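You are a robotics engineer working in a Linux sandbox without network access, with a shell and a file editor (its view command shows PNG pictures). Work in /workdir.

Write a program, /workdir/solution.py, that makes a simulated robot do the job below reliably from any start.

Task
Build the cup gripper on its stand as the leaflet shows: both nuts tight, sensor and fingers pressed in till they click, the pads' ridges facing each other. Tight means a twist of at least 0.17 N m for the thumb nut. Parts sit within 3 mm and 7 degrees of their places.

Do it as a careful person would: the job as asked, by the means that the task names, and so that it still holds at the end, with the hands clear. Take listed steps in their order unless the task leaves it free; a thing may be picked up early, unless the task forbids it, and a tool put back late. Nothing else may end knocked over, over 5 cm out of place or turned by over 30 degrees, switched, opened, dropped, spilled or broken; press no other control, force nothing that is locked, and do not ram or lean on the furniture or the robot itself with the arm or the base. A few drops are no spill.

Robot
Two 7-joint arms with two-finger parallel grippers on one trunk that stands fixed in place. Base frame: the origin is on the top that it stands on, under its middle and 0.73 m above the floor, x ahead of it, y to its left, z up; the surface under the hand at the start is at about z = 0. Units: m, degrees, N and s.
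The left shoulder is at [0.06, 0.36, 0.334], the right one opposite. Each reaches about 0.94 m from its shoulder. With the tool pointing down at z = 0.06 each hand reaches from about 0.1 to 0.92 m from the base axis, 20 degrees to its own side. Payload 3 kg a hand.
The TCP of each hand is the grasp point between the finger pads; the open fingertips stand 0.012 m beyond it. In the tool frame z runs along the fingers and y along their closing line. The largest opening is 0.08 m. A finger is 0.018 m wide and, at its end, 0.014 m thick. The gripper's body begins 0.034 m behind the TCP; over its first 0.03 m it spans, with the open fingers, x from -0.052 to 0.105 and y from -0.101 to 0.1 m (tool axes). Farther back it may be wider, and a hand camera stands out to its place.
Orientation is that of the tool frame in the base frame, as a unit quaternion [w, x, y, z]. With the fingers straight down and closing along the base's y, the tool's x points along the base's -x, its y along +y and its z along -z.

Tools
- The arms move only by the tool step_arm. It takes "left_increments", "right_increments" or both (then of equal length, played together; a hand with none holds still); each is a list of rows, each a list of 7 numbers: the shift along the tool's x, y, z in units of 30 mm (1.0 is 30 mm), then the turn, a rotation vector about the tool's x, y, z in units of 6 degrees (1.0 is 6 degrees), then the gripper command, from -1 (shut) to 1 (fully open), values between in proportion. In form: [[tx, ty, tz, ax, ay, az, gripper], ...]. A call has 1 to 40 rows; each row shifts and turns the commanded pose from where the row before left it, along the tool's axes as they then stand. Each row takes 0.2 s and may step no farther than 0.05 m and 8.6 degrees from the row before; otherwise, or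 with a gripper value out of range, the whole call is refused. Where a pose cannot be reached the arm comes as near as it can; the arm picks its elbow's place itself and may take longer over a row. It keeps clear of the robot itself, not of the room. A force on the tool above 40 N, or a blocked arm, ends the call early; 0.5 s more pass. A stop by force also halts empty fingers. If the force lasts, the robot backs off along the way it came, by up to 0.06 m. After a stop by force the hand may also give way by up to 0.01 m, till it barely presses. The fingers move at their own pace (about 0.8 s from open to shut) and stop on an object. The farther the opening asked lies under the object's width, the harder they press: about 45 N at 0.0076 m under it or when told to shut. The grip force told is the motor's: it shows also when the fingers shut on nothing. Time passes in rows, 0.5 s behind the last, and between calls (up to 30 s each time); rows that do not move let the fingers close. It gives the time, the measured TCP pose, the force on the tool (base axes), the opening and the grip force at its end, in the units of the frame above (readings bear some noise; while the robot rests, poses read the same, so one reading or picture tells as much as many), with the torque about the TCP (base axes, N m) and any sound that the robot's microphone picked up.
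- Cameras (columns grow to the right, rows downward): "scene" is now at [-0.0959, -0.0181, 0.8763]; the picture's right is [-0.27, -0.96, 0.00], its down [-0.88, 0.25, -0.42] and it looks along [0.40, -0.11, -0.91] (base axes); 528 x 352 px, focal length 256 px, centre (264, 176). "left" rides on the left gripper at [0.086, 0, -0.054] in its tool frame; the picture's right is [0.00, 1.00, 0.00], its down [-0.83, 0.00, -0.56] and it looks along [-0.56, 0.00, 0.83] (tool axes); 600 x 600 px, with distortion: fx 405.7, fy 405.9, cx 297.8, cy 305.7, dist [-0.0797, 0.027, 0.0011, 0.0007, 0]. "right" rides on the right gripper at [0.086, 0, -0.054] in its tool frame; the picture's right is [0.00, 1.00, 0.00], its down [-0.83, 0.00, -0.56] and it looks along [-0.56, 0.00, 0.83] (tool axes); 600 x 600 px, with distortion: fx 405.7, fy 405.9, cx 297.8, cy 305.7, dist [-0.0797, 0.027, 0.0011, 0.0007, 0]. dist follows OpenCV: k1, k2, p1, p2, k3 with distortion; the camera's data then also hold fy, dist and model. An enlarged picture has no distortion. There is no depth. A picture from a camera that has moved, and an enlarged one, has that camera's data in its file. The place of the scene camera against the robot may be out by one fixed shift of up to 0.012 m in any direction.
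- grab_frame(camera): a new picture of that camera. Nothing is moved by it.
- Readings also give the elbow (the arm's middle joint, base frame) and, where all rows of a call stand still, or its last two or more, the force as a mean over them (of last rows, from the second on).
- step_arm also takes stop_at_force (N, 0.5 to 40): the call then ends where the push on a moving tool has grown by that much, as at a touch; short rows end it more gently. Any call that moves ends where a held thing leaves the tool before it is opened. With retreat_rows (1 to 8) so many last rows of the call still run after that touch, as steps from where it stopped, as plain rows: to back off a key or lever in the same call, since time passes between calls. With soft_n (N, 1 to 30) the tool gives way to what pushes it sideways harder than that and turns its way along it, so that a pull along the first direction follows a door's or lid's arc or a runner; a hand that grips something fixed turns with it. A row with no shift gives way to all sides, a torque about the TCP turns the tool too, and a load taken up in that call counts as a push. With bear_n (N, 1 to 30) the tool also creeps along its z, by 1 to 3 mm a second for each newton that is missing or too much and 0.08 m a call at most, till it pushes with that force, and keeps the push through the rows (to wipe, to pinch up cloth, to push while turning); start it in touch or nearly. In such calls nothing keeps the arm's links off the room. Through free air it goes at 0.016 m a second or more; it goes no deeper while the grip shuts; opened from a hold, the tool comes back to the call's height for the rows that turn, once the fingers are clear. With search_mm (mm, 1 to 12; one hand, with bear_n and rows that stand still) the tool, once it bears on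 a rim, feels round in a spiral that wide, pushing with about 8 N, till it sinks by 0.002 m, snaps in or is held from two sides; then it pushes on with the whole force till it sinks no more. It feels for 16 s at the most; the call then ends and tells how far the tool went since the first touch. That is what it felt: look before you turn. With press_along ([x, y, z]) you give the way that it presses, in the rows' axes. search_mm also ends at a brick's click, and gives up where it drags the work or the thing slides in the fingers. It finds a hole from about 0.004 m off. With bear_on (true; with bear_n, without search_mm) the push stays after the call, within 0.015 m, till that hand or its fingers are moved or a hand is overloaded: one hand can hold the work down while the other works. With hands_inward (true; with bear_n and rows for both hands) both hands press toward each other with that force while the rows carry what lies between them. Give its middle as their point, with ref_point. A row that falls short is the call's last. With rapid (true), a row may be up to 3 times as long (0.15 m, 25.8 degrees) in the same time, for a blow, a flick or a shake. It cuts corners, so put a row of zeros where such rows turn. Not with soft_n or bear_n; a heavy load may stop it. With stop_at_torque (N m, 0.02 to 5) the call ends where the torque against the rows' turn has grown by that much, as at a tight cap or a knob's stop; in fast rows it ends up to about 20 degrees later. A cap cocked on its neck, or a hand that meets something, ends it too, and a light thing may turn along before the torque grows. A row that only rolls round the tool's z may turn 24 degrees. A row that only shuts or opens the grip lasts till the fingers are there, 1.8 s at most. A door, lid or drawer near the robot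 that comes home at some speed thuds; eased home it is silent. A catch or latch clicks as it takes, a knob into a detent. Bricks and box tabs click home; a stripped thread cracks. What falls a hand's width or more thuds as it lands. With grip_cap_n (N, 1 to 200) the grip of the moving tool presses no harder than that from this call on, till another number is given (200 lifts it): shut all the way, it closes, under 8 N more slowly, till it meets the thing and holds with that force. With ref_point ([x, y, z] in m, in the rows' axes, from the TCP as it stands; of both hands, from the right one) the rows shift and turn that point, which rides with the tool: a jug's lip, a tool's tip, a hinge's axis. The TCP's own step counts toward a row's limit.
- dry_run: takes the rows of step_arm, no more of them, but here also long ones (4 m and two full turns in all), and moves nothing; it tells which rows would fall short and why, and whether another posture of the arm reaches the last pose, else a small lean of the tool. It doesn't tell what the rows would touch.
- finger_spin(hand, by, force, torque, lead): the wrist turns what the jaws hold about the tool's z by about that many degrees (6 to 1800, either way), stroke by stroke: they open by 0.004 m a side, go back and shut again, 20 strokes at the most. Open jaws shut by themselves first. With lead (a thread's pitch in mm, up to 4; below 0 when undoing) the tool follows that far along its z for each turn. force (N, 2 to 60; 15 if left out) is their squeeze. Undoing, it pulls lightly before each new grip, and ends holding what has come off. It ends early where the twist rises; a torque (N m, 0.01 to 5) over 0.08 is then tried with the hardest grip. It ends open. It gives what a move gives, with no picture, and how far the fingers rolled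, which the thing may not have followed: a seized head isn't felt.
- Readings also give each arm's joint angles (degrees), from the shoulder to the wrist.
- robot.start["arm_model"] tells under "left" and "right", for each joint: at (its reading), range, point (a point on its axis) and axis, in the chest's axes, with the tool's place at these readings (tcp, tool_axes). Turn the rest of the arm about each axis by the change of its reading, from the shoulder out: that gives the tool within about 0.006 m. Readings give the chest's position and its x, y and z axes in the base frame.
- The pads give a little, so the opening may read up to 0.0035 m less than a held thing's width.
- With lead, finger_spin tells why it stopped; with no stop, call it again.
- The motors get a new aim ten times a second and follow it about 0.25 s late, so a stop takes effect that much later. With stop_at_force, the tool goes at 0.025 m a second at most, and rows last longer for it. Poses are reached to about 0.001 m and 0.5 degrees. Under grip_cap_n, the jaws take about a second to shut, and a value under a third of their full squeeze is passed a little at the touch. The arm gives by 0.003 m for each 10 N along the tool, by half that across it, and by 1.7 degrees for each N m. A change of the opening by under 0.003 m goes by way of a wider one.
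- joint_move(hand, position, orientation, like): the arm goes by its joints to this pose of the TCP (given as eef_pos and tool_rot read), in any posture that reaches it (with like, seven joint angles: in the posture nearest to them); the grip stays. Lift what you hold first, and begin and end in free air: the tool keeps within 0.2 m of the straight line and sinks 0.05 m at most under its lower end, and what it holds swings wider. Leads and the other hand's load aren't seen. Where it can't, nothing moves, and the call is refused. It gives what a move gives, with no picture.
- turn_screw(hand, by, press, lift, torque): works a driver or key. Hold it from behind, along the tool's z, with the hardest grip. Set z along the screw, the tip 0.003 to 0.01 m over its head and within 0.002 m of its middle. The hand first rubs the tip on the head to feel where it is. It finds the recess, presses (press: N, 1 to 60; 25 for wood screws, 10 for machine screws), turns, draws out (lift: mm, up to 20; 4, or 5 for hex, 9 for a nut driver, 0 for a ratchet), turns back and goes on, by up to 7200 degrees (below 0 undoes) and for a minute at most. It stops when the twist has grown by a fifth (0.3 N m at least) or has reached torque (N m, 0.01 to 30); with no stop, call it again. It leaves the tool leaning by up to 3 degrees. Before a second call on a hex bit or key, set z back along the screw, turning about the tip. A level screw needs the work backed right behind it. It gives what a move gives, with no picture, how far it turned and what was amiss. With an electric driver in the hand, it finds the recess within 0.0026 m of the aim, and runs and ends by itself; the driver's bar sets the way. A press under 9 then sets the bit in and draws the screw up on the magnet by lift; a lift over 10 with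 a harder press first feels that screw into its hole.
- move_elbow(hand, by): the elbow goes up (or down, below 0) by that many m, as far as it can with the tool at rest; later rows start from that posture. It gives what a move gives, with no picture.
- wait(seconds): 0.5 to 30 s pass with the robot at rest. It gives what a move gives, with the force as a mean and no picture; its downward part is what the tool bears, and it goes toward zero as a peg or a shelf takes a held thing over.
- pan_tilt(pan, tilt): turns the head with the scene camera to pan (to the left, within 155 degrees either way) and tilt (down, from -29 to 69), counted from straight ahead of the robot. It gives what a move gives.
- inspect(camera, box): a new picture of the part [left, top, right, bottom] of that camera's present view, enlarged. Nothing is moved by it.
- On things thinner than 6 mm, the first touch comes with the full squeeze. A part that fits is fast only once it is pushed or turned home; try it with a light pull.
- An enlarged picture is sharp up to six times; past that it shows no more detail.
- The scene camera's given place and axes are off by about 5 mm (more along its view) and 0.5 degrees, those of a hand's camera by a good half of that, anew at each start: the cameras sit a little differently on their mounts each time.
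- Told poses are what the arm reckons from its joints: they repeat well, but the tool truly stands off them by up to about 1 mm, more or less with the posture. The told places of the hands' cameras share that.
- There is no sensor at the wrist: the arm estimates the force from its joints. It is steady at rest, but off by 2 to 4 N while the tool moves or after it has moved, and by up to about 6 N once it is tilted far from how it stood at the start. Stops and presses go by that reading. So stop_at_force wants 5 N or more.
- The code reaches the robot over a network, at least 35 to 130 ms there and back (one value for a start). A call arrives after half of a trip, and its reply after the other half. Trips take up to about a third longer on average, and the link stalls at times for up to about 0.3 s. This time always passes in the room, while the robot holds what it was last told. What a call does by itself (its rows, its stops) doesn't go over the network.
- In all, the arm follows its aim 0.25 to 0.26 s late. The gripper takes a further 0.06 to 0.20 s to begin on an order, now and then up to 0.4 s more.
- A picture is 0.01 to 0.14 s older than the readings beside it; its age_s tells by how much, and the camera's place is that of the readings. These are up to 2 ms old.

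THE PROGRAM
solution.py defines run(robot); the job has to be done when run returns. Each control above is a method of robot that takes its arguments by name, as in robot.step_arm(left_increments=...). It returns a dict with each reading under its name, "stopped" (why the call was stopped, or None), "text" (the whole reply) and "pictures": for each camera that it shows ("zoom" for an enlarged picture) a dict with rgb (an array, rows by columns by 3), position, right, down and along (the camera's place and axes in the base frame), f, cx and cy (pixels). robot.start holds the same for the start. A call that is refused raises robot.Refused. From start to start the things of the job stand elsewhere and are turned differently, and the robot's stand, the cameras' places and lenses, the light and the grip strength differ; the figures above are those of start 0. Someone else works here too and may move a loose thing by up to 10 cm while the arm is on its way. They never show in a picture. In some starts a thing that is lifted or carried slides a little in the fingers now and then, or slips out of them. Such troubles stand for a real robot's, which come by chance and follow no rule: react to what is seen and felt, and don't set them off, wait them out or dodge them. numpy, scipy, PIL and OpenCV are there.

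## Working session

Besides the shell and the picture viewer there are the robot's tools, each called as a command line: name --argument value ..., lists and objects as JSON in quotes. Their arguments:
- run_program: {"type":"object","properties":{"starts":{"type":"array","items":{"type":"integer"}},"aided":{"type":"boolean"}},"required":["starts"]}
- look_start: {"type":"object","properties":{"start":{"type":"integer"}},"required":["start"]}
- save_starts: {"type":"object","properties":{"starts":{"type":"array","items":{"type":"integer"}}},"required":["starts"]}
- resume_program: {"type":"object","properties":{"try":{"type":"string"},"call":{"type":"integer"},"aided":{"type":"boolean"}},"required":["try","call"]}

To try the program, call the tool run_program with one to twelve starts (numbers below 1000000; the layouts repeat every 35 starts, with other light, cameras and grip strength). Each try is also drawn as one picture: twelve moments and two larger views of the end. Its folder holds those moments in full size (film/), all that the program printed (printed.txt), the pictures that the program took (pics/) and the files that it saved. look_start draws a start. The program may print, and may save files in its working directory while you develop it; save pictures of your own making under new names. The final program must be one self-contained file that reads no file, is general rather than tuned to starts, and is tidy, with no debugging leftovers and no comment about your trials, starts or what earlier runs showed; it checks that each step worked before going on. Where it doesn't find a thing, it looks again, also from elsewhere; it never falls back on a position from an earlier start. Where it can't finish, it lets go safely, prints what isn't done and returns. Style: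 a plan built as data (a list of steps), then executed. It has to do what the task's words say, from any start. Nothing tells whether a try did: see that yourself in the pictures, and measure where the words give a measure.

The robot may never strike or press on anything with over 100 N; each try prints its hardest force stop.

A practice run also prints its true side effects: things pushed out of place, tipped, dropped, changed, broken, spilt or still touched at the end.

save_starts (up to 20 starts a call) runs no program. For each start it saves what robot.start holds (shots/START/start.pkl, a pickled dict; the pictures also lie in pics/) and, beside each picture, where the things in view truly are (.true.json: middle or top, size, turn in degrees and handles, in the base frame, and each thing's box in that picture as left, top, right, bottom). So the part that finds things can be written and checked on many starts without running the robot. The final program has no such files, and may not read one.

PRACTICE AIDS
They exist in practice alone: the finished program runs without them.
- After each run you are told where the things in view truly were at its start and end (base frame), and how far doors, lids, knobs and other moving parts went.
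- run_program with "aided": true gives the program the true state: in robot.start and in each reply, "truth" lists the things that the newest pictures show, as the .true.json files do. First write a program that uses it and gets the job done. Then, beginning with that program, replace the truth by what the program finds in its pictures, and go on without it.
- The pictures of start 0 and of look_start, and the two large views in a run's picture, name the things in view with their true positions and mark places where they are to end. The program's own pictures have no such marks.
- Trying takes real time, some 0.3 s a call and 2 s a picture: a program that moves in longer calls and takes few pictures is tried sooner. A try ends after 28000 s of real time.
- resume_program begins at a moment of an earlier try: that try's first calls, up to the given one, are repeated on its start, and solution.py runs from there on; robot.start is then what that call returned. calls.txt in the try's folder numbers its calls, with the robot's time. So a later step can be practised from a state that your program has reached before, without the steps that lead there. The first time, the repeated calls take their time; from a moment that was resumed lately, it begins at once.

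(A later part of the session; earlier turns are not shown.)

```bash
cd /workdir && cat src/75_builder.py; cat devhook.py x.py off.py build.sh ed.py
```

```text
# ---------------------------------------------------------------- building

TIGHT = 0.17
STROKE = 55.0
RUN_DOWN = 16
NUT_OPENING = 28.0
STAND_DOUBT = (0.6, 0.6, 0.25, 0.08, 0.08, 0.2)
NUDGES = [(0, 0), (0.9, 0), (-0.9, 0), (0, 0.9), (0, -0.9)]


class Builder(Handler):
    """Fits the parts and fastens them. `nuts` holds the arm and the tool's pose with which each nut was turned."""

    def __init__(self, robot, steps):
        super().__init__(robot, steps)
        self.nuts = []

    # ---- fitting

    def go_beside(self, arm, step, seat):
        """Takes the load to where the camera can look past it at the stand."""
        above = lifted(self.table.stand @ seat, step.entry + 30) @ inv(arm.load.pose)
        asides = [frame(way * self.table.stand[:3, 1]) @ above for way in (-step.aside, step.aside)]
        obstacles = self.table.obstacles(arm)
        for pose in sorted(asides, key=lambda pose: strain(arm, obstacles, pose)):
            with contextlib.suppress(NoWay):
                return self.travel(arm, pose, onward=above)
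        return self.travel(arm, above)

    def aim_at(self, arm, step, seat):
        """Brings the load over the seat. Gives the seat's pose as the camera shows it; None if the load has slid."""
        table, load, held = self.table, arm.load, arm.load.pose
        self.go_beside(arm, step, seat)
        self.check_load(arm)
        if not near(held, load.pose, 1.5, 3):
            return None
        whole = Group([thing.solid for thing in table.built])
        views = [(arm.look(apply(table.stand, whole.corners)), arm.screens())]
        table.stand = fit(views, whole, arm.stand, STAND_DOUBT)
        show("aside", views[0][0], table.assembly, views[0][1])  # dev
        hover = lifted(table.stand @ seat, step.entry + 6) @ inv(load.pose)
        if not (arm.move(lifted(hover, 24), lifted(hover, 10)) and arm.move(hover, stride=4, stop_at_force=12)):
            raise Setback(f"the {step.kind} did not get over its seat")
        view = arm.look(np.vstack([apply(table.stand @ seat, load.shape.corners), load.seen_from(arm.pose).corners]), 12)
        self.check_load(arm, view)
        if not near(held, load.pose, 1.5, 3):
            arm.move(lifted(hover, 24), stride=10)
            return None
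        views.append((view, arm.screens()))
        table.stand = fit(views, whole, arm.stand, STAND_DOUBT)
        base = min((thing for thing in table.built if thing.kind == step.onto), key=lambda thing: gap(thing.pose, seat))
        others = [thing.seen_from(table.stand).solid for thing in table.built if thing is not base]
        pose = fit([(view, screens + others) for view, screens in views], base.shape, table.stand @ base.pose,
                   (0.7, 0.7, 0, 0, 0, 0.7), (0.7, 0.5, 0.35, 0.35))
        trace("  aim stand", describe(table.stand, 2), "base", offset(table.stand @ base.pose, pose)[[0, 1, 5]])  # dev
        show("hover", view, [Thing(base.kind, pose)], views[1][1] + others)  # dev
        return pose @ inv(base.seat) @ seat

    def lower(self, arm, step, seat, drop):
        """Lowers the load into the seat, till it is `drop` above it. Tells whether it got there."""
        tool, enough = seat @ inv(arm.load.pose), drop + step.snap + 1.8
        if not arm.settle(lifted(tool, step.entry + 2)):
            return False
        aim, arm.clicked = lifted(arm.aim, -step.entry - 2), False
        if arm.move(lifted(aim, max(step.entry - 5, drop + 0.3)), stride=1.5, stop_at_force=14):
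            trace("  entered", arm.pose[:3, 3] - tool[:3, 3], arm.force)  # dev
            if step.entry - 5 > drop:
                arm.move(lifted(aim, drop + 0.3), stride=4 if step.entry > 25 else 1.5, stop_at_force=14)
        trace("  lowered", arm.pose[:3, 3] - tool[:3, 3], arm.force)  # dev
        if arm.still_holds() and arm.pose[2, 3] - tool[2, 3] > max(step.entry - 3, enough):
            arm.bear_down(10, search_mm=3)
            trace("  searched", arm.pose[:3, 3] - tool[:3, 3], arm.force)  # dev
        return arm.still_holds() and arm.pose[2, 3] - tool[2, 3] < enough

    def fit_load(self, arm, step):
        """Fits the load and lets go of it. Gives its seat, or None where it cannot be fitted as it is held."""
        table, nudges = self.table, list(NUDGES)
        for _ in range(ATTEMPTS):
            fitting = best_fitting(arm, arm.load, step, table, table.obstacles(arm))
            if fitting is None or not nudges:
                break
            trace("  fitting", describe(fitting.seat), fitting.drop, round(fitting.cost))  # dev
            with contextlib.suppress(NoWay):
                seat = self.aim_at(arm, step, fitting.seat)
                if seat is None:
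                    continue
                seat = frame((*table.stand[:2, :2] @ nudges.pop(0), 0)) @ seat
                if self.lower(arm, step, seat, fitting.drop):
                    checkpoint(self, "lowered", locals())  # dev
                    if step.fasten:
                        step.fasten(self, arm, seat)
                    self.let_go(arm)
                    return fitting.seat
                self.check_grip(arm)
                fail_fast("not lowered")  # dev
                if not arm.move(lifted(seat, step.entry + 15) @ inv(arm.load.pose), stride=5, stop_at_force=25):
                    raise Setback(f"the {step.kind} is stuck")
        return None

    def verify(self, arm, step, seat):
        """Looks whether the part sits in its seat, if need be from other sides too, and if so counts it as built."""
        table, shape = self.table, SHAPES[step.kind]
        whole = Group([thing.solid for thing in table.built])
        view = arm.look(apply(table.stand @ seat, shape.corners), 35)
        stand = fit([(view, arm.screens() + [(shape, table.stand @ seat)])], whole, table.stand, (0.7, 0.7, 0.4, 0.1, 0.1, 0.3))
        screens = arm.screens() + [thing.seen_from(stand).solid for thing in table.built]
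        pose = fit([(view, screens)], shape, stand @ seat, (1, 1, 1, 0.5, 0.5, 2 if LOOKS[step.kind].period > 90 else 0))
        trace("  seat", offset(stand @ seat, pose), round(edge_score(view, shape, pose, screens), 2), "stand", offset(table.stand, stand))  # dev
        show("seat", view, [Thing(step.kind, pose)], screens)  # dev
        if edge_score(view, shape, pose, screens) > 0.3 and near(stand @ seat, pose, 2.5, 5):
            table.add_built(step.kind, seat, inv(stand) @ pose)
        else:
            print(f"{step.name}: the {step.kind} does not show in its seat")
            fail_fast("not in seat")  # dev
            self.account_for(Thing(step.kind, stand @ seat), fastened=True)

    # ---- fastening

    @staticmethod
    def stroke(arm, centre):
        """Grips the nut anew and turns it clockwise. Once it is tight, the fingers slip on it."""
        if arm.set_opening(NUT_OPENING) and arm.roll(centre, -STROKE) and arm.set_opening(0):
            if arm.width < NUT_OPENING - 9:
                raise Setback("the nut is not between the fingers")
            arm.roll(lifted(centre, -1), STROKE)

    def tighten(self, arm, centre):
        """Turns the nut till it takes a twist well above what is asked, and then once more."""
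        for _ in range(6):
            self.stroke(arm, centre)
            if arm.set_opening(NUT_OPENING) and arm.roll(centre, 0) and arm.feels_twist(1.3 * TIGHT):
                self.stroke(arm, centre)
                arm.set_opening(NUT_OPENING)
                arm.roll(centre, 0)
                return
        raise Setback("the nut does not get tight")

    def screw_down(self, arm, seat):
        centre = GRIPS["nut"][0].tool(Thing("nut", seat), yaw_of(inv(seat) @ arm.aim @ POINTING_DOWN), 0)
        arm.roll(arm.aim, STROKE)
        for _ in range(RUN_DOWN):
            self.stroke(arm, centre)
        self.tighten(arm, centre)
        self.nuts.append((arm, centre))

    def retighten(self):
        """The second nut presses the stack down a little, so the first one is tried again."""
        def turn(arm, centre):
            self.travel(arm, backed(centre, 45), NUT_OPENING + 4)
            if not (arm.move(backed(centre, 20), stride=10) and arm.move(centre, stride=4, stop_at_force=12)):
                raise Setback("the fingers met something on the way to the nut")
            self.tighten(arm, centre)
            arm.back_off()

        if not any(self.attempt("checking the first nut", lambda: turn(*self.nuts[0])) for _ in range(3)):
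            raise Setback("the first nut could not be checked")

    def press_home(self, arm, _):
        arm.bear_down(8)
        self.check_grip(arm)

    def click_home(self, arm, _):
        for force in (10, 18, 28):
            if not arm.clicked:
                self.check_grip(arm)
                arm.bear_down(force)
        if not arm.clicked:
            raise Setback(f"the {arm.load.kind} did not click")

    # ---- setbacks

    def account_for(self, stray, fastened=False):
        """Looks for a stray part. It counts as built if it sits in its seat as it should, and else as loose."""
        table, step = self.table, self.table.steps[stray.kind]
        part = self.track_down(stray)
        if part is None:
            return
        pose, period = inv(table.stand) @ part.pose, LOOKS[part.kind].period
        for seat in table.open_seats(step) if fastened or not step.fasten else ():
            yaw = yaw_of(inv(seat) @ pose)
            seat = seat @ level(yaw=min(step.turns, key=lambda turn: abs(wrap(turn - yaw))) if period > 90 else yaw)
            if near(seat, pose, 2.5, 5):
                table.add_built(part.kind, seat, pose)
                return
        table.merge([part], table.loose)

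    def recover(self, stray):
        """Brings the working hand into free air after a setback, and looks for a part that has gone astray."""
        arm = self.active
        low = arm is not None and arm.aim[2, 3] < 200
        if arm and arm.load:
            if not arm.still_holds() or low and not arm.move(lifted(arm.aim, 45), stride=5, stop_at_force=20):
                stray = arm.load.seen_from(arm.pose)
                self.let_go(arm)
        elif low:
            arm.set_opening(max(arm.opening, arm.width + RELEASE * (arm.opening == 0)))
            arm.back_off()
        if stray:
            self.account_for(stray)

    def attempt(self, name, action):
        """Tells whether the action went without a setback."""
        try:
            action()
        except Setback as setback:
            print(f"{name}: {setback}")
            fail_fast(setback)  # dev
            with contextlib.suppress(Setback):
                self.recover(setback.stray)
            return False
        return True

    # ---- the steps of the plan

    def hand_with(self, choose):
        """The arm that holds a part; if none does, one is picked first."""
        return self.active if self.active and self.active.load else self.pick(choose)

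    def advance(self, step):
        """Fetches a part of the step and fits it; or else moves it, or what is in its way, to a better place."""
        def choose():
            parts = self.table.of_kind(step.kind)[:self.table.expected[step.kind]]
            return self.useful_grasp(parts) or self.any_grasp(parts) or next(filter(None, map(self.clearing_grasp, parts)), None)

        arm = self.hand_with(choose)
        stage = self.stage(arm.load)
        seat = self.fit_load(arm, stage) if stage.kind == step.kind else None
        if seat is None:
            self.put_down(arm)
        elif stage is step:
            self.verify(arm, step, seat)
        else:
            self.table.loose.append(Thing(step.kind, self.table.stand @ seat, EXAMINED))

    def add_parts(self, step):
        table, searches = self.table, [LOOKOUTS, MORE_LOOKOUTS] * 3
        for arm in self.arms:
            arm.shunned.clear()
        for _ in range(ATTEMPTS * len(step.seats)):
            if not table.open_seats(step):
                return
            checkpoint(self, step.kind)  # dev
            if table.of_kind(step.kind) or self.active and self.active.load:
                self.attempt(step.name, lambda: self.advance(step))
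            elif searches:
                self.attempt(step.name, lambda: self.search_table([step.kind], searches.pop(0)))
            else:
                raise Setback(f"no {step.kind} is to be seen")
        if table.open_seats(step):
            raise Setback("it did not work in many attempts")

    def will_be_shut_in(self, part):
        """Whether the part gets harder to take once the parts before it are on the stand."""
        table = self.table
        earlier = list(itertools.takewhile(lambda kind: kind != part.kind, table.steps))
        more = [Thing(kind, table.stand @ seat) for kind in earlier for seat in table.open_seats(table.steps[kind])]
        gone = [thing for thing in table.loose if thing.kind in earlier]
        tier = next((tier for tier in TIERS if self.any_grasp([part], [tier], gone)), None)
        return tier is not None and not self.any_grasp([part], [tier], gone, more)

    def make_room(self):
        """Moves parts that lie close to the stand away while they can still be reached."""
        table = self.table

        def choose():
            return self.any_grasp([thing for thing in table.loose if thing.kind in GRIPS and thing.kind != "finger"
                                   and gap(thing.pose, table.stand) < 190 and self.will_be_shut_in(thing)])

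        for _ in range(ATTEMPTS):
            if not (self.active and self.active.load or choose()):
                return
            checkpoint(self, "room")  # dev
            self.attempt("making room", lambda: self.put_down(self.hand_with(choose)))

    def withdraw(self):
        """Leaves what is still held on the table, and takes the hand away."""
        for _ in range(3):
            if self.active and self.active.load:
                self.attempt("letting go", lambda: self.put_down(self.active))
        for _ in range(2):
            self.attempt("withdrawing", self.park)

# ---- dev hooks
import pickle,os,sys,time,traceback
np.set_printoptions(precision=2,suppress=True,linewidth=220)
DEV=dict(n=0,calls=0,fast=False,resume=None,t=0,after=None,keep=False,step=0,seen=set())
LOG=open('log.txt','w'); TRUTH=open('truth.txt','w')
def trace(*a): print('%4d'%DEV['t'],*a,file=LOG,flush=True)
def listing(T): return ' '.join('%s(%d,%d,%d|%.2f)'%(t.kind,*t.pose[:2,3],yaw_of(t.pose),t.score) for t in T)
def describe(P,n=0):
    if P[2,2]<0: return '[%d %d %d yaw %d tilt %d]'%(*P[:3,3],np.degrees(np.arctan2(-P[0,1],P[1,1])),np.degrees(np.arcsin(P[2,0])))
    return str(np.round([*P[:3,3],yaw_of(P)],n))
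def sound(arm): return [l for l in arm.text.split('\n') if 'sound' in l.lower() or 'hear' in l.lower()]
def show(tag,view,things,screens=()):
    im=(255*(view.rgb[:,:,::-1]/255.)**.7).astype('u1').copy()
    for k,t in enumerate(things):
        px=view.outline(t.shape,t.pose,list(screens)+[o.solid for o in things if o is not t and len(things)<20 and tag=='aside'])[1]
        for u,v in px: cv2.circle(im,(int(round(u*16)),int(round(v*16))),12,(255,0,255),-1,cv2.LINE_AA,4)
        if tag=='round' and len(px): cv2.putText(im,'%s %.2f'%(t.kind,t.score),tuple(int(c) for c in px.mean(0)),0,.45,(0,255,255),1,cv2.LINE_AA)
    DEV['n']+=1; name='o%03d_%s_%s'%(DEV['n'],tag,things[0].kind if tag not in('round','aside') else '')
    cv2.imwrite(name+'.jpg',im); trace('   #',name)
    if tag!='round' or DEV['keep']: pickle.dump((dict(jpg=cv2.imencode('.png' if DEV['keep'] else '.jpg',view.rgb,[1,95])[1],f=view.f,cx=view.centre[0]+.5,cy=view.centre[1]+.5),view.pose,[(t.kind,t.pose) for t in things],[(next((k for k in SHAPES if SHAPES[k] is b),None) or ('trunk' if b in TRUNK.values() else float(2*b.solids[0].outline[:,1].max())),p) for b,p in screens]),open(name+'.pkl','wb'))
class Counted:
    def __init__(s,robot): s.r=robot; s.start=robot.start; s.Refused=robot.Refused
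    def __getattr__(s,name):
        def f(**k):
            DEV['calls']+=1; r=getattr(s.r,name)(**k); DEV['t']=r.get('time',DEV['t'])
            for t in r.get('truth') or []:
                key=(t['name'],*np.round(np.array(t['centre'])/.004),round(t['tilt']/10))
                if key not in DEV['seen']: DEV['seen'].add(key); print('%4d'%DEV['t'],t['name'],np.round(np.array(t['centre'])*1000,1),t['yaw'],t['tilt'],file=TRUTH,flush=True)
            extra={k:v for k,v in r.items() if not k.startswith(('left','right','chest','head','every row','stopped')) and 'times;' not in k and 'stops so far' not in k and k not in('stopped','text','time','pictures','truth')}
            if extra: trace('   EXTRA',name,extra)
            elif name!='dry_run' and any(w in r.get('text','') for w in ('click','thud','crack')): trace('   TEXT',r['text'][:150],r['text'][-150:])
            return r
        return f
def flat(x):
    if isinstance(x,Thing): return ('T',type(x).__name__,{k:flat(v) for k,v in vars(x).items()})
    if isinstance(x,Grip): return ('G',vars(x))
    return [flat(y) for y in x] if isinstance(x,list) else x
def unflat(x):
    if isinstance(x,tuple) and x[0]=='T': return globals()[x[1]](**{k:unflat(v) for k,v in x[2].items()})
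    if isinstance(x,tuple) and x[0]=='G': return Grip(**{k:v for k,v in x[1].items() if k!='x'})
    return [unflat(y) for y in x] if isinstance(x,list) else x
def checkpoint(b,tag,loc=None):
    for a in b.arms: a.call('wait',seconds=.5) if a is b.active and tag=='lowered' else None
    trace('== checkpoint',tag,'call',DEV['calls'])
    pickle.dump(dict(table={k:flat(v) for k,v in vars(b.table).items() if k!='steps'},arms=[{k:flat(v) for k,v in vars(a).items() if k not in('robot','chain','reply')} for a in b.arms],
      active=b.active and b.active.name,step=DEV['step'],nuts=[(a.name,c) for a,c in b.nuts],model=DEV['start'],seat=loc and loc.get('seat'),fseat=loc and loc['fitting'].seat),open('state%d.pkl'%DEV['calls'],'wb'))
    if DEV.get('until')==tag or DEV.get('until')==(tag,loc and loc['step'].kind): raise SystemExit
def fail_fast(e):
    trace('SETBACK',e)
    DEV['setbacks']=DEV.get('setbacks',0)+1
    if DEV['fast'] or DEV['setbacks']>DEV.get('most',9): raise SystemExit
def restore(robot):
    run_,call=DEV['resume']; S=pickle.load(open('/workdir/runs/%s/state%d.pkl'%(run_,call),'rb'))
    robot.start=DEV['start']=S['model']; b=Builder(robot,[s for s in PLAN if isinstance(s,Step)]); DEV['calls']=call
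    vars(b.table).update({k:unflat(v) for k,v in S['table'].items()})
    for a,d in zip(b.arms,S['arms']): vars(a).update({k:unflat(v) for k,v in d.items()})
    arm={a.name:a for a in b.arms}
    b.active=arm.get(S['active']); b.S=S; b.nuts=[(arm[n],c) for n,c in S.get('nuts',[])]
    if 'step' in S: DEV['step']=S['step']
    else:
        for t in b.table.built[1:]: b.table.expected[t.kind]-=1
        DEV['step']=next(i for i,s in enumerate(PLAN) if isinstance(s,Step) and b.table.open_seats(s))
    for a in b.arms: a.stand=a.stand if a.stand is not None else level(359.8,-149.4,0,90)
    return b
def resumed(robot):
    if not DEV['resume']: return None
    b=restore(robot)
    if DEV['after']: DEV['after'](b)
    return b
real_run=run
def run(robot):
    robot=Counted(robot)
    if robot.start['time']<1: DEV['resume']=None
    if DEV['resume']: robot.start=pickle.load(open('/workdir/runs/%s/state%d.pkl'%DEV['resume'],'rb'))['model']
    DEV['start']={k:v for k,v in robot.start.items() if k!='truth'}
    try: real_run(robot)
    except SystemExit: pass
    except Exception: trace('CRASH',traceback.format_exc()); print('crash',traceback.format_exc()[-600:])
    finally: trace('end',DEV['calls'])
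DEV.update(fast=False,keep=False)
# offline access to a checkpoint: b=state(run,call)
import os,types,pickle
os.chdir('/tmp'); src=open('/workdir/lib.py').read()+open('/workdir/devhook.py').read(); exec(src); os.chdir('/workdir')
def state(run_,call):
    DEV['resume']=(run_,call); return restore(types.SimpleNamespace(start=None,Refused=ValueError))
def shot(path):
    p,pose,things,sc=pickle.load(open(path,'rb')); p['rgb']=cv2.imdecode(p['jpg'],1)
    return View(p,pose),[Thing(k,P) for k,P in things],[(SHAPES[k] if k in SHAPES else TRUNK['left'] if k=='trunk' else jaws(round(-k)),P) for k,P in sc]
#!/bin/bash
# build.sh            : final solution.py (lines ending in "# dev" dropped)
# build.sh lib.py     : same, for import
# build.sh dev [file] : solution.py with dev lines, devhook.py and an optional extra file
python3 - "$@" <<'PY'
import sys,glob
a=sys.argv[1:]; dev=a[:1]==['dev']
t='\n\n'.join(open(f).read().rstrip('\n')+'\n' for f in sorted(glob.glob('/workdir/src/[0-9][0-9]_*.py')))
if dev: t+='\n'+''.join(open('/workdir/'+f).read() for f in ['devhook.py']+a[1:])
else: t=''.join(l for l in t.splitlines(True) if not l.rstrip().endswith('# dev'))
open('/workdir/'+(a[0] if a and not dev else 'solution.py'),'w').write(t)
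PY
def sub(f,a,b,n=1):
    import glob
    f=glob.glob('/workdir/src/'+f+'*')[0] if f[:2].isdigit() else f
    t=open(f).read(); assert a in t,(f,a); open(f,'w').write(t.replace(a,b) if n==0 else t.replace(a,b,n))
```

```bash
cd /workdir && cat src/35_detect.py
```

```text
# ---------------------------------------------------------- finding things

TABLE = np.array([(-10.0, -610.0), (780.0, 610.0)])
MAT_REDNESS = -0.26
FLAT = np.eye(3)[:2]
RAISED = 5.0
BALL = at_height(np.vstack([circle(radius) for radius in (1.2, 0.9, 0.6, 0.3, 0.05)]), 0)


@dataclass(frozen=True)
class Looks:
    """Redness and blueness, brightness against the mat, and the turn after which a thing looks the same.

    `gain` makes up for edges that are too fine to show well."""
    chroma: tuple
    brightness: tuple = (-9, 9)
    period: float = 180
    gain: float = 1.0


GREY = (0, 0)
LOOKS = dict(
    stand=Looks(GREY), rail=Looks(GREY, (-9, 0)), holder=Looks((0.23, -0.34)), notebook=Looks(GREY, (-9, 0)),
    disc=Looks((-0.55, 0.5)), ring=Looks((-0.86, -0.5)), motor=Looks((0.85, 0)),
    cover=Looks(GREY, (-0.35, 9)), slide=Looks(GREY, (-0.45, 9), 360), finger=Looks(GREY, (-9, -0.1)),
    pad=Looks((0.68, -0.75), period=360), stop=Looks((0.18, -1.35)), nut=Looks((0.22, -0.9), period=0),
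    pinion=Looks(GREY, (0.2, 9), 22.5, 1.5), sensor=Looks(GREY, (-0.6, 9), 0),
)
LYING = dict(sensor=[twist((0, 0, 7, 0, 90, 0))])
SAME_EITHER_WAY_UP = ("disc", "ring", "pinion", "stop", "cover")


def period_of(kind, pose):
    return 360 if is_tipped(pose) else LOOKS[kind].period


@dataclass(eq=False)
class Thing:
    kind: str
    pose: np.ndarray
    score: float = 0.0

    @property
    def shape(self):
        return SHAPES[self.kind]

    @property
    def solid(self):
        return self.shape, self.pose

    @property
    def middle(self):
        return apply(self.pose, self.shape.middle)

    @property
    def corners(self):
        return apply(self.pose, self.shape.corners)

    @property
    def cloud(self):
        return apply(self.pose, self.shape.cloud)

    @property
    def bottom(self):
        return lowest(self.shape, self.pose)

    def seen_from(self, carrier):
        """The thing in the base frame, where its own pose is told in the frame of what carries it."""
        return Thing(self.kind, carrier @ self.pose, self.score)


def colours(view):
    """The view's tones, with the brightness told against the mat and the colour cast taken out."""
    if "colours" not in view.cache:
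        tones = view.tones(1.0)
        mat = tones[(tones[..., 1] < -0.12) & (tones[..., 1] > -0.45) & (abs(tones[..., 2]) < 0.15)]
        usual = np.median(mat, axis=0) if len(mat) > tones.size / 30 else (4.7, MAT_REDNESS, 0)
        view.cache["colours"] = tones - np.float32(usual) + np.float32((0, MAT_REDNESS, 0))
    return view.cache["colours"]


def likeness(view, looks):
    """For each pixel, from 0 to 1, how well it suits these looks. Glare may wash a colour out."""
    if looks not in view.cache:
        brightness, chroma = colours(view)[..., 0], colours(view)[..., 1:]
        own = np.float32(looks.chroma)
        strength = np.clip(chroma @ own / (own @ own + 1e-6), 0.5, 1.15)
        miss = norm(chroma - strength[..., None] * own, axis=2) / (0.13 + 0.06 * norm(own))
        lit = np.minimum(brightness - looks.brightness[0], looks.brightness[1] - brightness)
        view.cache[looks] = np.float32(np.clip(lit / 0.2 + 0.5, 0, 1) / (1 + miss ** 6))
    return view.cache[looks]


def footprint(shape, pose, cell):
    """A filter that answers 1 to the shape's outline seen from above with nothing like it around."""
    half = int(shape.radius / cell) + 5
    inner = np.zeros((2 * half + 1,) * 2, np.uint8)
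    for solid in shape.solids:
        cells = (apply(pose, solid.corners)[:, 1::-1] / cell + half) * 16
        cv2.fillConvexPoly(inner, cv2.convexHull(np.int32(cells)), 1, shift=4)
    near, far = (cv2.dilate(inner, cv2.getStructuringElement(cv2.MORPH_ELLIPSE, (size, size))) for size in (3, 9 if cell < 3 else 7))
    core = cv2.erode(inner, np.ones((2, 2), np.uint8))
    return np.float32(core / core.sum() - 0.9 * (far - near) / (far - near).sum())


def turns(shape, period):
    """Yaws that lie close enough together for a coarse search."""
    return np.linspace(0, period, max(1, round(period * shape.radius / 450)), endpoint=False)


def blobs(view, kind, rest, period, count):
    """Poses at which the picture has the thing's colour in about its outline."""
    shape, frame_of_view = SHAPES[kind], rectangle(0, view.size[0], 0, view.size[1])
    cell = np.clip(shape.radius / 12, 2, 5)
    centred = frame(-apply(rest, shape.middle) * (1, 1, 0)) @ rest
    height = np.median(apply(rest, shape.cloud)[:, 2]) * 1.3
    reach = view.on_level(frame_of_view, height)[:, :2]
    low, high = np.maximum(reach.min(axis=0), TABLE[0]), np.minimum(reach.max(axis=0), TABLE[1])
    if np.any(high < low + 10 * cell):
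        return []
    xs, ys = (np.arange(low[i], high[i], cell) for i in (0, 1))
    pixels = view.project(np.stack(np.broadcast_arrays(xs[:, None], ys, height), axis=-1))
    plan = sample(likeness(view, LOOKS[kind]), pixels)
    if plan.sum() < 10:
        return []
    yaws = turns(shape, period)
    answers = np.array([cv2.filter2D(plan, -1, footprint(shape, level(yaw=yaw) @ centred, cell), borderType=0)
                        for yaw in yaws])
    best, found = answers.max(axis=0), []
    while len(found) < count and best.max() > 0.42:
        i, j = np.unravel_index(best.argmax(), best.shape)
        found.append(level(xs[i], ys[j], 0, yaws[answers[:, i, j].argmax()]) @ centred)
        cv2.circle(best, (int(j), int(i)), int(0.5 * shape.radius / cell) + 3, 0, -1)
    return found


def turned(pose, shape, yaw):
    """The pose, turned about the upright through the shape's middle."""
    pivot = frame(apply(pose, shape.middle))
    return pivot @ level(yaw=yaw) @ inv(pivot) @ pose


def likely_yaws(shape, period):
    """Turns to try from a coarse guess: all round for a small thing, a few degrees for a long one."""
    fine = 80 / shape.radius
    if shape.radius < 50:
        return np.linspace(0, period, max(4, round(period / fine / 3)), endpoint=False) if period else [0]
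    return np.add.outer(np.arange(0, period, 180), np.arange(-5, 6) * fine).ravel()


def pin_down(view, kind, pose, screens, reach, yaws=None):
    """The thing where its edges fit best near that pose, with a score from 0 to 1."""
    shape, period = SHAPES[kind], period_of(kind, pose)
    nearby = apply(pose, shape.middle) + (shape.radius + reach) * BALL
    screens = [screen for screen in screens if hidden(nearby, view.eye, [screen]).any()]
    yaws = likely_yaws(shape, period) if yaws is None else yaws
    best = Thing(kind, pose)
    for _, guess in search(view, shape, [turned(pose, shape, yaw) for yaw in yaws], FLAT, reach, 1.4, screens, 1 + (period > 180)):
        guess = fit([(view, screens)], shape, guess, leeway(pose, 5, 0.5, 9 if period else 0), (2, 1.4, 1, 0.7, 0.5))
        score = rating(view, kind, guess, screens)
        if score > best.score:
            best = Thing(kind, guess, score)
    return best


def silhouette(view, shape, pose):
    mask = np.zeros(view.rgb.shape[:2], np.uint8)
    for solid in shape.solids:
        pixels = np.clip(view.project(apply(pose, solid.corners)), -5000, 5000)
        cv2.fillConvexPoly(mask, cv2.convexHull(np.int32(16 * pixels)), 1, shift=4)
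    return mask


def showing(view, shape, pose, screens):
    """The share of the shape that lies in the picture with nothing before it."""
    points = apply(pose, shape.cloud[::1 + len(shape.cloud) // 300])
    return np.mean(view.inside(view.project(points)) & ~hidden(points, view.eye, screens))


def rating(view, kind, pose, screens):
    """How well both the edges and the colour bear out a thing at this pose; 0 where too little of it shows."""
    shape, like = SHAPES[kind], likeness(view, LOOKS[kind])
    shown = showing(view, shape, pose, screens)
    if shown < 0.5:
        return 0.0
    away = cv2.distanceTransform(1 - silhouette(view, shape, pose), cv2.DIST_L2, 3) / view.scale(apply(pose, shape.middle))
    score = edge_score(view, shape, pose, screens, 0.5) * min(1.0, like[away == 0].mean() / 0.6) * (0.5 + 0.5 * shown)
    if lowest(shape, pose) < RAISED:
        on_mat = np.mean(colours(view)[(away > 2) & (away < 30), 1] < MAT_REDNESS / 2)
        score *= (1 - like[(away > 2) & (away < 7)].mean()) * min(1.0, on_mat / 0.3)
    return score * LOOKS[kind].gain


def is_gone(view, thing, screens):
    """Whether the picture shows the thing's place without the thing's colour on it."""
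    if showing(view, *thing.solid, screens) < 0.8:
        return False
    return likeness(view, LOOKS[thing.kind])[silhouette(view, *thing.solid) > 0].mean() < 0.25


def detect(view, kind, screens, count=4):
    """Where the view may show things of this kind on the table."""
    shape, found = SHAPES[kind], []
    for rest in [np.eye(4)] + LYING.get(kind, []):
        guesses = [pose for pose in blobs(view, kind, rest, period_of(kind, rest), count + 4)
                   if not hidden(apply(pose, [shape.middle]), view.eye, screens)[0]]
        found += [pin_down(view, kind, pose, screens, 7 + shape.radius / 15) for pose in guesses[:count]]
    return found


def detect_perched_sensor(view, supports, screens):
    """Where the view may show the sensor standing on another thing. Its dark red lens gives it away."""
    brightness, redness, blueness = cv2.split(colours(view))
    lenses = np.uint8((redness > 0.25) & (abs(blueness) < 0.25) & (brightness < -0.3))
    _, _, stats, centres = cv2.connectedComponentsWithStats(lenses)
    found = []
    for support in supports:
        areas = stats[:, cv2.CC_STAT_AREA] / view.scale(support.middle) ** 2
        tops = apply(support.pose, support.shape.tops(4))
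        for z in np.unique(np.round(tops[:, 2])):
            there = tops[abs(tops[:, 2] - z) < 0.6, :2]
            for x, y, _ in view.on_level(centres[(areas > 6) & (areas < 70)], z + SHAPES["sensor"].high[2]):
                if norm(there - (x, y), axis=1).min() < 7:
                    found.append(pin_down(view, "sensor", level(x, y, z), screens, 2))
    return found


def weight(thing):
    """A large thing is less likely to be seen by chance than a small one with the same score."""
    return thing.score * (1 + thing.shape.radius / 100)


def without_rivals(view, things):
    """Of things of one colour that claim the same pixels, only the best."""
    kept = {}
    for thing in sorted(things, key=weight, reverse=True):
        mask = silhouette(view, *thing.solid)
        if not any(np.sum(mask & taken) > 0.35 * min(mask.sum(), taken.sum()) for other, taken in kept.items()
                   if norm(np.subtract(LOOKS[other.kind].chroma, LOOKS[thing.kind].chroma)) < 0.5):
            kept[thing] = mask
    return list(kept)


def detect_leaflet(view, screens):
    """The leaflet stands like a tent at the far side of the table, and faces the robot."""
    shape, ridge_level = SHAPES["leaflet"], frame(axes=np.roll(np.eye(3), 1, axis=0))
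    poses = [level(660, y, 0, yaw) @ ridge_level for y in (-240, 0, 240) for yaw in range(-106, -73, 4)]
    found = []
    for _, pose in search(view, shape, poses, FLAT, 132, 6, screens):
        pose = fit([(view, screens)], shape, pose, (20, 2, 20, 0, 9, 0), (14, 10, 7, 5, 4, 3))
        found.append(Thing("leaflet", pose, edge_score(view, shape, pose, screens, 4)))
    return max(found, key=lambda thing: thing.score, default=Thing("leaflet", np.eye(4)))
```

```bash
cd /workdir && grep -v '  #' runs/029_start52/log.txt | awk '$1>=540 && $1<=1000' | cut -c1-230 | head -120
```

```text
 540   took shut [ 0.49 -0.33  0.   -0.   -0.    0.1 ] w 38.0 bias [-0.05 -0.03  0.04 -0.13  0.39 -0.09] 0.68
 543   fitting [ 50.   0.  88. 180.] 0.0 3
 551   load [-0.39 -0.1   0.07  0.01 -0.63  0.24] 0.72
 554   load [-0.    0.   -0.   -0.09 -0.2   0.09] 0.72
 554   aim stand [ 359.74 -150.03   -0.24   90.17] base [ 0.03 -0.15 -0.04]
 555    miss [0.23 0.24 0.32]
 557   entered [0.23 0.04 5.92] [-0.5  0.8 -1.9]
 558   lowered [0.23 0.24 0.62] [-0.6 -0.3 -0.5]
 559 == checkpoint lowered call 388
 564   seat [-0.04  0.17  0.88 -0.06  0.15 -0.19] 0.64 stand [-0.1  -0.26 -0.08  0.03 -0.01  0.06]
 564 == checkpoint slide call 393
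 564 grasp left slide(141,-222,110|0.69) [138 -224 19 yaw -159 tilt -21] 0 38.0 115
 582    stop left time: 582.9
 582 SETBACK the left hand was stopped on its way
 586 == checkpoint slide call 401
 586 grasp left slide(141,-222,110|0.69) [138 -224 19 yaw -159 tilt -21] 0 38.0 92
 586    dry left hand would fall short: row 21, 22, 23, 24, 25, 26, 27, 28, 29, 30, 31, 32, 33, 34, 35, 36, 37, 38, 39, 40 (row 21: joint 1 at its end (1 is at the shoulder); short by 0.008 m and 1.0 degrees; another posture of th
 586    dry left hand would fall short: row 18, 19, 20, 21, 22, 23, 24, 25, 26, 27, 28, 29, 30, 31, 32, 33, 34, 35, 36, 37, 38, 39, 40 (row 18: joint 1 at its end (1 is at the shoulder); short by 0.012 m and 2.0 degrees; another p
 586    dry left hand would fall short: row 17, 18, 19, 20, 21, 22, 23, 24, 25, 26, 27, 28, 29, 30, 31, 32, 33, 34, 35, 36, 37, 38, 39, 40 (row 17: joint 1 at its end (1 is at the shoulder); short by 0.008 m and 1.0 degrees; anoth
 586    dry left hand would fall short: row 36, 37, 38, 39, 40 (row 36: joint 1 at its end (1 is at the shoulder); short by 0.027 m and 0.0 degrees; another posture of the arm reaches the last pose)
 586 grasp left slide(141,-222,110|0.69) [138 -223 19 yaw 20 tilt 36] 0 38.0 110
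 586    dry left hand would fall short: row 23, 24, 25, 26, 27, 28, 29, 30, 31, 32, 33, 34, 35, 36, 37, 38, 39, 40 (row 23: joint 1 at its end (1 is at the shoulder); short by 0.01 m and 5.0 degrees; another posture of the arm rea
 586    dry left hand would fall short: row 11, 12, 13, 14, 15, 16, 17, 18, 19, 20, 21, 22, 23, 24, 25, 26, 27, 28, 29, 30, 31, 32, 33, 34, 35, 36, 37, 38, 39, 40 (row 11: joint 1 at its end (1 is at the shoulder); short by 0.006 
 586    dry left hand would fall short: row 11, 12, 13, 14, 15, 16, 17, 18, 19, 20, 21, 22, 23, 24, 25, 26, 27, 28, 29, 30, 31, 32, 33, 34, 35, 36, 37, 38, 39, 40 (row 11: joint 1 at its end (1 is at the shoulder); short by 0.014 
 598    stop left time: 598.4
 598 SETBACK the left hand was stopped on its way
 601 == checkpoint slide call 414
 601 grasp left slide(141,-222,110|0.69) [138 -223 19 yaw 20 tilt 36] 0 38.0 105
 601    dry left hand would fall short: row 25, 26, 27, 28, 29, 30, 31, 32, 33, 34, 35, 36, 37, 38, 39, 40 (row 25: joint 1, 7 at its end (1 is at the shoulder); short by 0.004 m and 0.0 degrees; another posture of the arm reaches
 601    dry left hand would fall short: row 23, 24, 25, 26, 27, 28, 29, 30, 31, 32, 33, 34, 35, 36, 37, 38, 39, 40 (row 23: joint 1 at its end (1 is at the shoulder); short by 0.01 m and 2.0 degrees; another posture of the arm rea
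 601    dry left hand would fall short: row 36, 37, 38, 39, 40 (row 36: joint 1, 7 at its end (1 is at the shoulder); short by 0.007 m and 0.0 degrees; another posture of the arm reaches the last pose)
 601    dry left hand would fall short: row 21, 22, 23, 24, 25, 26, 27, 28, 29, 30, 31, 32, 33, 34, 35, 36, 37, 38, 39, 40 (row 21: joint 1 at its end (1 is at the shoulder); short by 0.009 m and 1.0 degrees; another posture of th
 601 grasp right slide(141,-222,110|0.69) [139 -223 19 yaw 20 tilt 45] 0 38.0 136
 624   close 0.72 [-0.36  0.24 -1.13 -0.    0.   -0.19] 0.54
 627   took shut [-0.33  0.22 -0.01 -0.   -0.   -0.18] w 23.8 bias [ 0.08 -0.23 -0.47 -0.58 -0.14  0.07] 0.8
 630   load [-0.18  0.02  0.15 -0.04 -0.12 -0.13] 0.77
 630   put slide(226,-21,140|0.60) [-0. -0.  1.  0.] [224 -23 20 yaw 50 tilt 45]
 635   load [ 0.03 -0.02 -0.07  0.03  0.04 -0.08] 0.79
 644 == checkpoint slide call 448
 644 grasp left slide(226,-21,140|0.60) [226 -21 24 yaw -39 tilt 0] 0 52.0 76
 668   close 0.74 [0.16 0.16 0.15 0.   0.   0.07] 0.67
 670   took shut [ 0.16  0.13 -0.   -0.    0.    0.16] w 38.0 bias [-0.1  -0.05 -0.04 -0.16  0.47 -0.08] 0.7
 673   fitting [-50.   0.  88.   0.] 0.0 0
 673    dry left hand would fall short: row 25, 26, 27, 28, 29, 30, 31, 32, 33, 34, 35, 36, 37, 38, 39, 40 (row 25: joint 1 at its end (1 is at the shoulder); short by 0.007 m and 2.0 degrees; another posture of the arm reaches th
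 673    dry left hand would fall short: row 16, 17, 18, 19, 20, 21, 22, 23, 24, 25, 26, 27, 28, 29, 30, 31, 32, 33, 34, 35, 36, 37, 38, 39, 40 (row 16: joint 1 at its end (1 is at the shoulder); short by 0.012 m and 1.0 degrees; a
 673    dry left hand would fall short: row 36, 37, 38, 39, 40 (row 36: joint 1 at its end (1 is at the shoulder); short by 0.019 m and 0.0 degrees; another posture of the arm reaches the last pose)
 673    dry left hand would fall short: row 15, 16, 17, 18, 19, 20, 21, 22, 23, 24, 25, 26, 27, 28, 29, 30, 31, 32, 33, 34, 35, 36, 37, 38, 39, 40 (row 15: joint 1 at its end (1 is at the shoulder); short by 0.006 m and 1.0 degree
 673    dry left hand would fall short: row 25, 26, 27, 28, 29, 30, 31, 32, 33, 34, 35, 36, 37, 38, 39, 40 (row 25: joint 1 at its end (1 is at the shoulder); short by 0.006 m and 2.0 degrees; another posture of the arm reaches th
 673    dry left hand would fall short: row 16, 17, 18, 19, 20, 21, 22, 23, 24, 25, 26, 27, 28, 29, 30, 31, 32, 33, 34, 35, 36, 37, 38, 39, 40 (row 16: joint 1 at its end (1 is at the shoulder); short by 0.012 m and 1.0 degrees; a
 673    dry left hand would fall short: row 16, 17, 18, 19, 20, 21, 22, 23, 24, 25, 26, 27, 28, 29, 30, 31, 32, 33, 34, 35, 36, 37, 38, 39, 40 (row 16: joint 1 at its end (1 is at the shoulder); short by 0.016 m and 2.0 degrees; a
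 673    dry left hand would fall short: row 36, 37, 38, 39, 40 (row 36: joint 1 at its end (1 is at the shoulder); short by 0.026 m and 0.0 degrees; another posture of the arm reaches the last pose)
 673    dry left hand would fall short: row 26, 27, 28, 29, 30, 31, 32, 33, 34, 35, 36 (row 26: joint 1 at its end (1 is at the shoulder); short by 0.01 m and 3.0 degrees; another posture of the arm reaches the last pose)
 673    dry left hand would fall short: row 17, 18, 19, 20, 21, 22, 23 (row 17: joint 1 at its end (1 is at the shoulder); short by 0.021 m and 2.0 degrees; another posture of the arm reaches the last pose)
 673    dry left hand would fall short: row 36, 37, 38, 39, 40 (row 36: joint 1 at its end (1 is at the shoulder); short by 0.011 m and 0.0 degrees; another posture of the arm reaches the last pose)
 673    dry left hand would fall short: row 16, 17, 18, 19, 20, 21, 22, 23, 24, 25, 26, 27, 28, 29, 30, 31, 32, 33, 34, 35, 36, 37, 38, 39, 40 (row 16: joint 1 at its end (1 is at the shoulder); short by 0.016 m and 2.0 degrees; a
 675   load [ 0.07  0.03 -0.09 -0.05 -0.38 -0.  ] 0.71
 675   put slide(226,-21,140|0.60) [-0. -0.  1.  0.] [226 -21 24 yaw -39 tilt 0]
 678   load [ 0.06 -0.   -0.05 -0.   -0.31  0.05] 0.78
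 688 == checkpoint slide call 490
 688 grasp left slide(226,-21,140|0.60) [226 -22 26 yaw -39 tilt 12] 0 52.0 66
 697   close 0.72 [-0.03  0.35  0.29  0.    0.   -0.02] 0.67
 700   took shut [-0.14  0.1   0.02 -0.    0.   -0.15] w 38.0 bias [ 0.03  0.04  0.18  0.05  0.68 -0.13] 0.74
 702   fitting [-50.   0.  88.   0.] 0.0 12
 702    dry left hand would fall short: row 25, 26, 27, 28, 29, 30, 31, 32, 33, 34, 35, 36, 37, 38, 39, 40 (row 25: joint 1 at its end (1 is at the shoulder); short by 0.021 m and 4.0 degrees; another posture of the arm reaches th
 702    dry left hand would fall short: row 17, 18, 19, 20, 21, 22, 23, 24, 25, 26, 27, 28, 29, 30, 31, 32, 33, 34, 35, 36, 37, 38, 39, 40 (row 17: joint 1 at its end (1 is at the shoulder); short by 0.007 m and 1.0 degrees; anoth
 702    dry left hand would fall short: row 35, 36, 37, 38, 39, 40 (row 35: joint 1 at its end (1 is at the shoulder); short by 0.035 m and 0.0 degrees; another posture of the arm reaches the last pose)
 702    dry left hand would fall short: row 17, 18, 19, 20, 21, 22, 23, 24, 25, 26, 27, 28, 29, 30, 31, 32, 33, 34, 35, 36, 37, 38, 39, 40 (row 17: joint 1 at its end (1 is at the shoulder); short by 0.024 m and 3.0 degrees; anoth
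 702    dry left hand would fall short: row 24, 25, 26, 27, 28, 29, 30, 31, 32, 33, 34, 35, 36, 37, 38, 39, 40 (row 24: joint 1 at its end (1 is at the shoulder); short by 0.01 m and 2.0 degrees; another posture of the arm reaches
 702    dry left hand would fall short: row 17, 18, 19, 20, 21, 22, 23, 24, 25, 26, 27, 28, 29, 30, 31, 32, 33, 34, 35, 36, 37, 38, 39, 40 (row 17: joint 1 at its end (1 is at the shoulder); short by 0.007 m and 1.0 degrees; anoth
 702    dry left hand would fall short: row 18, 19, 20, 21, 22, 23, 24, 25, 26, 27, 28, 29, 30, 31, 32, 33, 34, 35, 36, 37, 38, 39, 40 (row 18: joint 1 at its end (1 is at the shoulder); short by 0.024 m and 3.0 degrees; another p
 702    dry left hand would fall short: row 33, 34, 35, 36, 37, 38, 39, 40 (row 33: joint 1 at its end (1 is at the shoulder); short by 0.005 m and 0.0 degrees; another posture of the arm reaches the last pose)
 702    dry left hand would fall short: row 25, 26, 27, 28, 29, 30, 31, 32, 33, 34, 37 (row 25: joint 1 at its end (1 is at the shoulder); short by 0.003 m and 1.0 degrees; another posture of the arm reaches the last pose)
 702    dry left hand would fall short: row 18, 19, 20, 21, 22, 23, 24, 25, 26, 27, 28, 29, 30, 31, 32, 33, 34, 35, 36, 37, 38, 39, 40 (row 18: joint 1 at its end (1 is at the shoulder); short by 0.02 m and 2.0 degrees; another po
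 702    dry left hand would fall short: row 35, 36, 37, 38, 39, 40 (row 35: joint 1 at its end (1 is at the shoulder); short by 0.031 m and 0.0 degrees; another posture of the arm reaches the last pose)
 702    dry left hand would fall short: row 17, 18, 19, 20, 21, 22, 23, 24, 25, 26, 27, 28, 29, 30, 31, 32, 33, 34, 35, 36, 37, 38, 39, 40 (row 17: joint 1 at its end (1 is at the shoulder); short by 0.011 m and 1.0 degrees; anoth
 705   load [ 0.46 -0.02 -0.42  0.06 -0.89  0.13] 0.74
 705   put slide(226,-21,140|0.60) [-0.  0.  1.  0.] [227 -22 25 yaw -39 tilt 12]
 708   load [ 0.44 -0.03 -0.4   0.05 -0.84  0.12] 0.78
 714    stop left stopped in row 7 (left hand): the force on the tool changed by as much as was asked; the commanded pose now li [ 0.24 -0.18 -2.15 -0.23  0.17  0.1 ]
 717 == checkpoint slide call 530
 717 grasp left slide(226,-21,140|0.60) [226 -21 24 yaw 140 tilt 0] 0 52.0 62
 732   close 0.79 [ 0.08 -0.01 -0.15  0.   -0.    0.03] 0.74
 734   took shut [-0.12 -0.23 -0.    0.    0.   -0.14] w 38.0 bias [ 0.1  -0.02 -0.07  0.03  0.06 -0.  ] 0.68
 737   fitting [-50.   0.  88.   0.] 0.0 21
 737    dry left hand would fall short: row 25, 26, 27, 28, 29, 30, 31, 32, 33, 34, 35, 36, 37, 38, 39, 40 (row 25: joint 1 at its end (1 is at the shoulder); short by 0.003 m and 1.0 degrees; another posture of the arm reaches th
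 737    dry left hand would fall short: row 16, 17, 18, 19, 20, 21, 22, 23, 24, 25, 26, 27, 28, 29, 30, 31, 32, 33, 34, 35, 36, 37, 38, 39, 40 (row 16: joint 1 at its end (1 is at the shoulder); short by 0.004 m and 0.0 degrees; a
 737    dry left hand would fall short: row 35, 36, 37, 38, 39, 40 (row 35: joint 1 at its end (1 is at the shoulder); short by 0.005 m and 0.0 degrees; another posture of the arm reaches the last pose)
 737    dry left hand would fall short: row 16, 17, 18, 19, 20, 21, 22, 23, 24, 25, 26, 27, 28, 29, 30, 31, 32, 33, 34, 35, 36, 37, 38, 39, 40 (row 16: joint 1 at its end (1 is at the shoulder); short by 0.02 m and 3.0 degrees; an
 737    dry left hand would fall short: row 24, 25, 26, 27, 28, 29, 30, 31, 32, 33, 34, 35, 36, 37, 38, 39, 40 (row 24: joint 1 at its end (1 is at the shoulder); short by 0.009 m and 2.0 degrees; another posture of the arm reache
 737    dry left hand would fall short: row 15, 16, 17, 18, 19, 20, 21, 22, 23, 24, 25, 26, 27, 28, 29, 30, 31, 32, 33, 34, 35, 36, 37, 38, 39, 40 (row 15: joint 1 at its end (1 is at the shoulder); short by 0.005 m and 1.0 degree
 737    dry left hand would fall short: row 17, 18, 19, 20, 21, 22, 23, 24, 25, 26, 27, 28, 29, 30, 31, 32, 33, 34, 35, 36, 37, 38, 39, 40 (row 17: joint 1 at its end (1 is at the shoulder); short by 0.009 m and 1.0 degrees; anoth
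 737    dry left hand would fall short: row 33, 34, 35, 36, 37, 38, 39, 40 (row 33: joint 1 at its end (1 is at the shoulder); short by 0.004 m and 0.0 degrees; another posture of the arm reaches the last pose)
 737    dry left hand would fall short: row 25, 26, 27, 28, 29, 30, 31, 32, 33, 35 (row 25: joint 1 at its end (1 is at the shoulder); short by 0.003 m and 1.0 degrees; another posture of the arm reaches the last pose)
 737    dry left hand would fall short: row 16, 17, 18, 19, 20, 21, 22, 23 (row 16: joint 1 at its end (1 is at the shoulder); short by 0.004 m and 0.0 degrees; another posture of the arm reaches the last pose)
 737    dry left hand would fall short: row 35, 36, 37, 38, 39, 40 (row 35: joint 1 at its end (1 is at the shoulder); short by 0.018 m and 1.0 degrees; another posture of the arm reaches the last pose)
 737    dry left hand would fall short: row 17, 18, 19, 20, 21, 22, 23, 24, 25, 26, 27, 28, 29, 30, 31, 32, 33, 34, 35, 36, 37, 38, 39, 40 (row 17: joint 1 at its end (1 is at the shoulder); short by 0.009 m and 1.0 degrees; anoth
 739   load [ 0.2   0.01 -0.04 -0.05 -0.02  0.02] 0.63
 739   put slide(226,-21,140|0.60) [0. 0. 1. 0.] [226 -22 24 yaw 140 tilt 0]
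 742   load [ 0.08 -0.   -0.02 -0.02 -0.01 -0.01] 0.65
 748    stop left stopped in row 7 (left hand): the force on the tool changed by as much as was asked; the commanded pose now li [ 0.06 -0.07 -1.98 -0.18  0.02  0.22]
 751 == checkpoint slide call 570
 751 grasp right slide(226,-21,140|0.60) [226 -21 24 yaw 140 tilt 0] 0 52.0 87
 780   close 0.76 [ 0.22  0.07 -0.35  0.   -0.    0.11] 0.56
 783   took shut [-0.92  0.05 -0.    0.    0.    0.28] w 38.0 bias [ 0.02  0.01 -0.07  0.08 -0.03 -0.01] 0.66
 785   fitting [-50.   0.  88.   0.] 0.0 13
 789   load [ 0.05 -0.01  0.02 -0.09 -0.01  0.02] 0.77
 792   load [ 0.07 -0.04 -0.06  0.04 -0.61 -0.17] 0.69
 792   aim stand [ 359.4  -149.35   -0.06   90.27] base [ 0.01 -0.16 -0.02]
 793    miss [-0.33 -0.21 -0.33]
 795   entered [-0.13  0.09  6.07] [ 0.1  1.8 -0.1]
 796   lowered [-0.23  0.09  1.27] [0.4 0.4 2.1]
 797 == checkpoint lowered call 602
 802   seat [ 0.15 -0.32  0.82 -0.08  0.   -0.25] 0.59 stand [ 0.12  0.04  0.16  0.05 -0.05  0.01]
 802 == checkpoint stop call 607
 802 grasp right stop(317,110,104|0.70) [316 113 24 yaw 104 tilt 0] 0 34.0 54
 813   close 0.86 [-0.01  0.02 -0.06  0.    0.   -0.07] 0.71
 816   took shut [-0.25 -0.12 -0.   -0.   -0.01  3.33] w 19.5 bias [ 0.02 -0.02 -0.03 -0.07  0.07 -0.  ] 0.83
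 819   fitting [72.  0. 88. -0.] 0.0 0
 822   load [-2.83  0.09  3.86 -0.19 -1.39  0.23] 0.87
 822   fitting [72.  0. 88. -0.] 0.0 1
```

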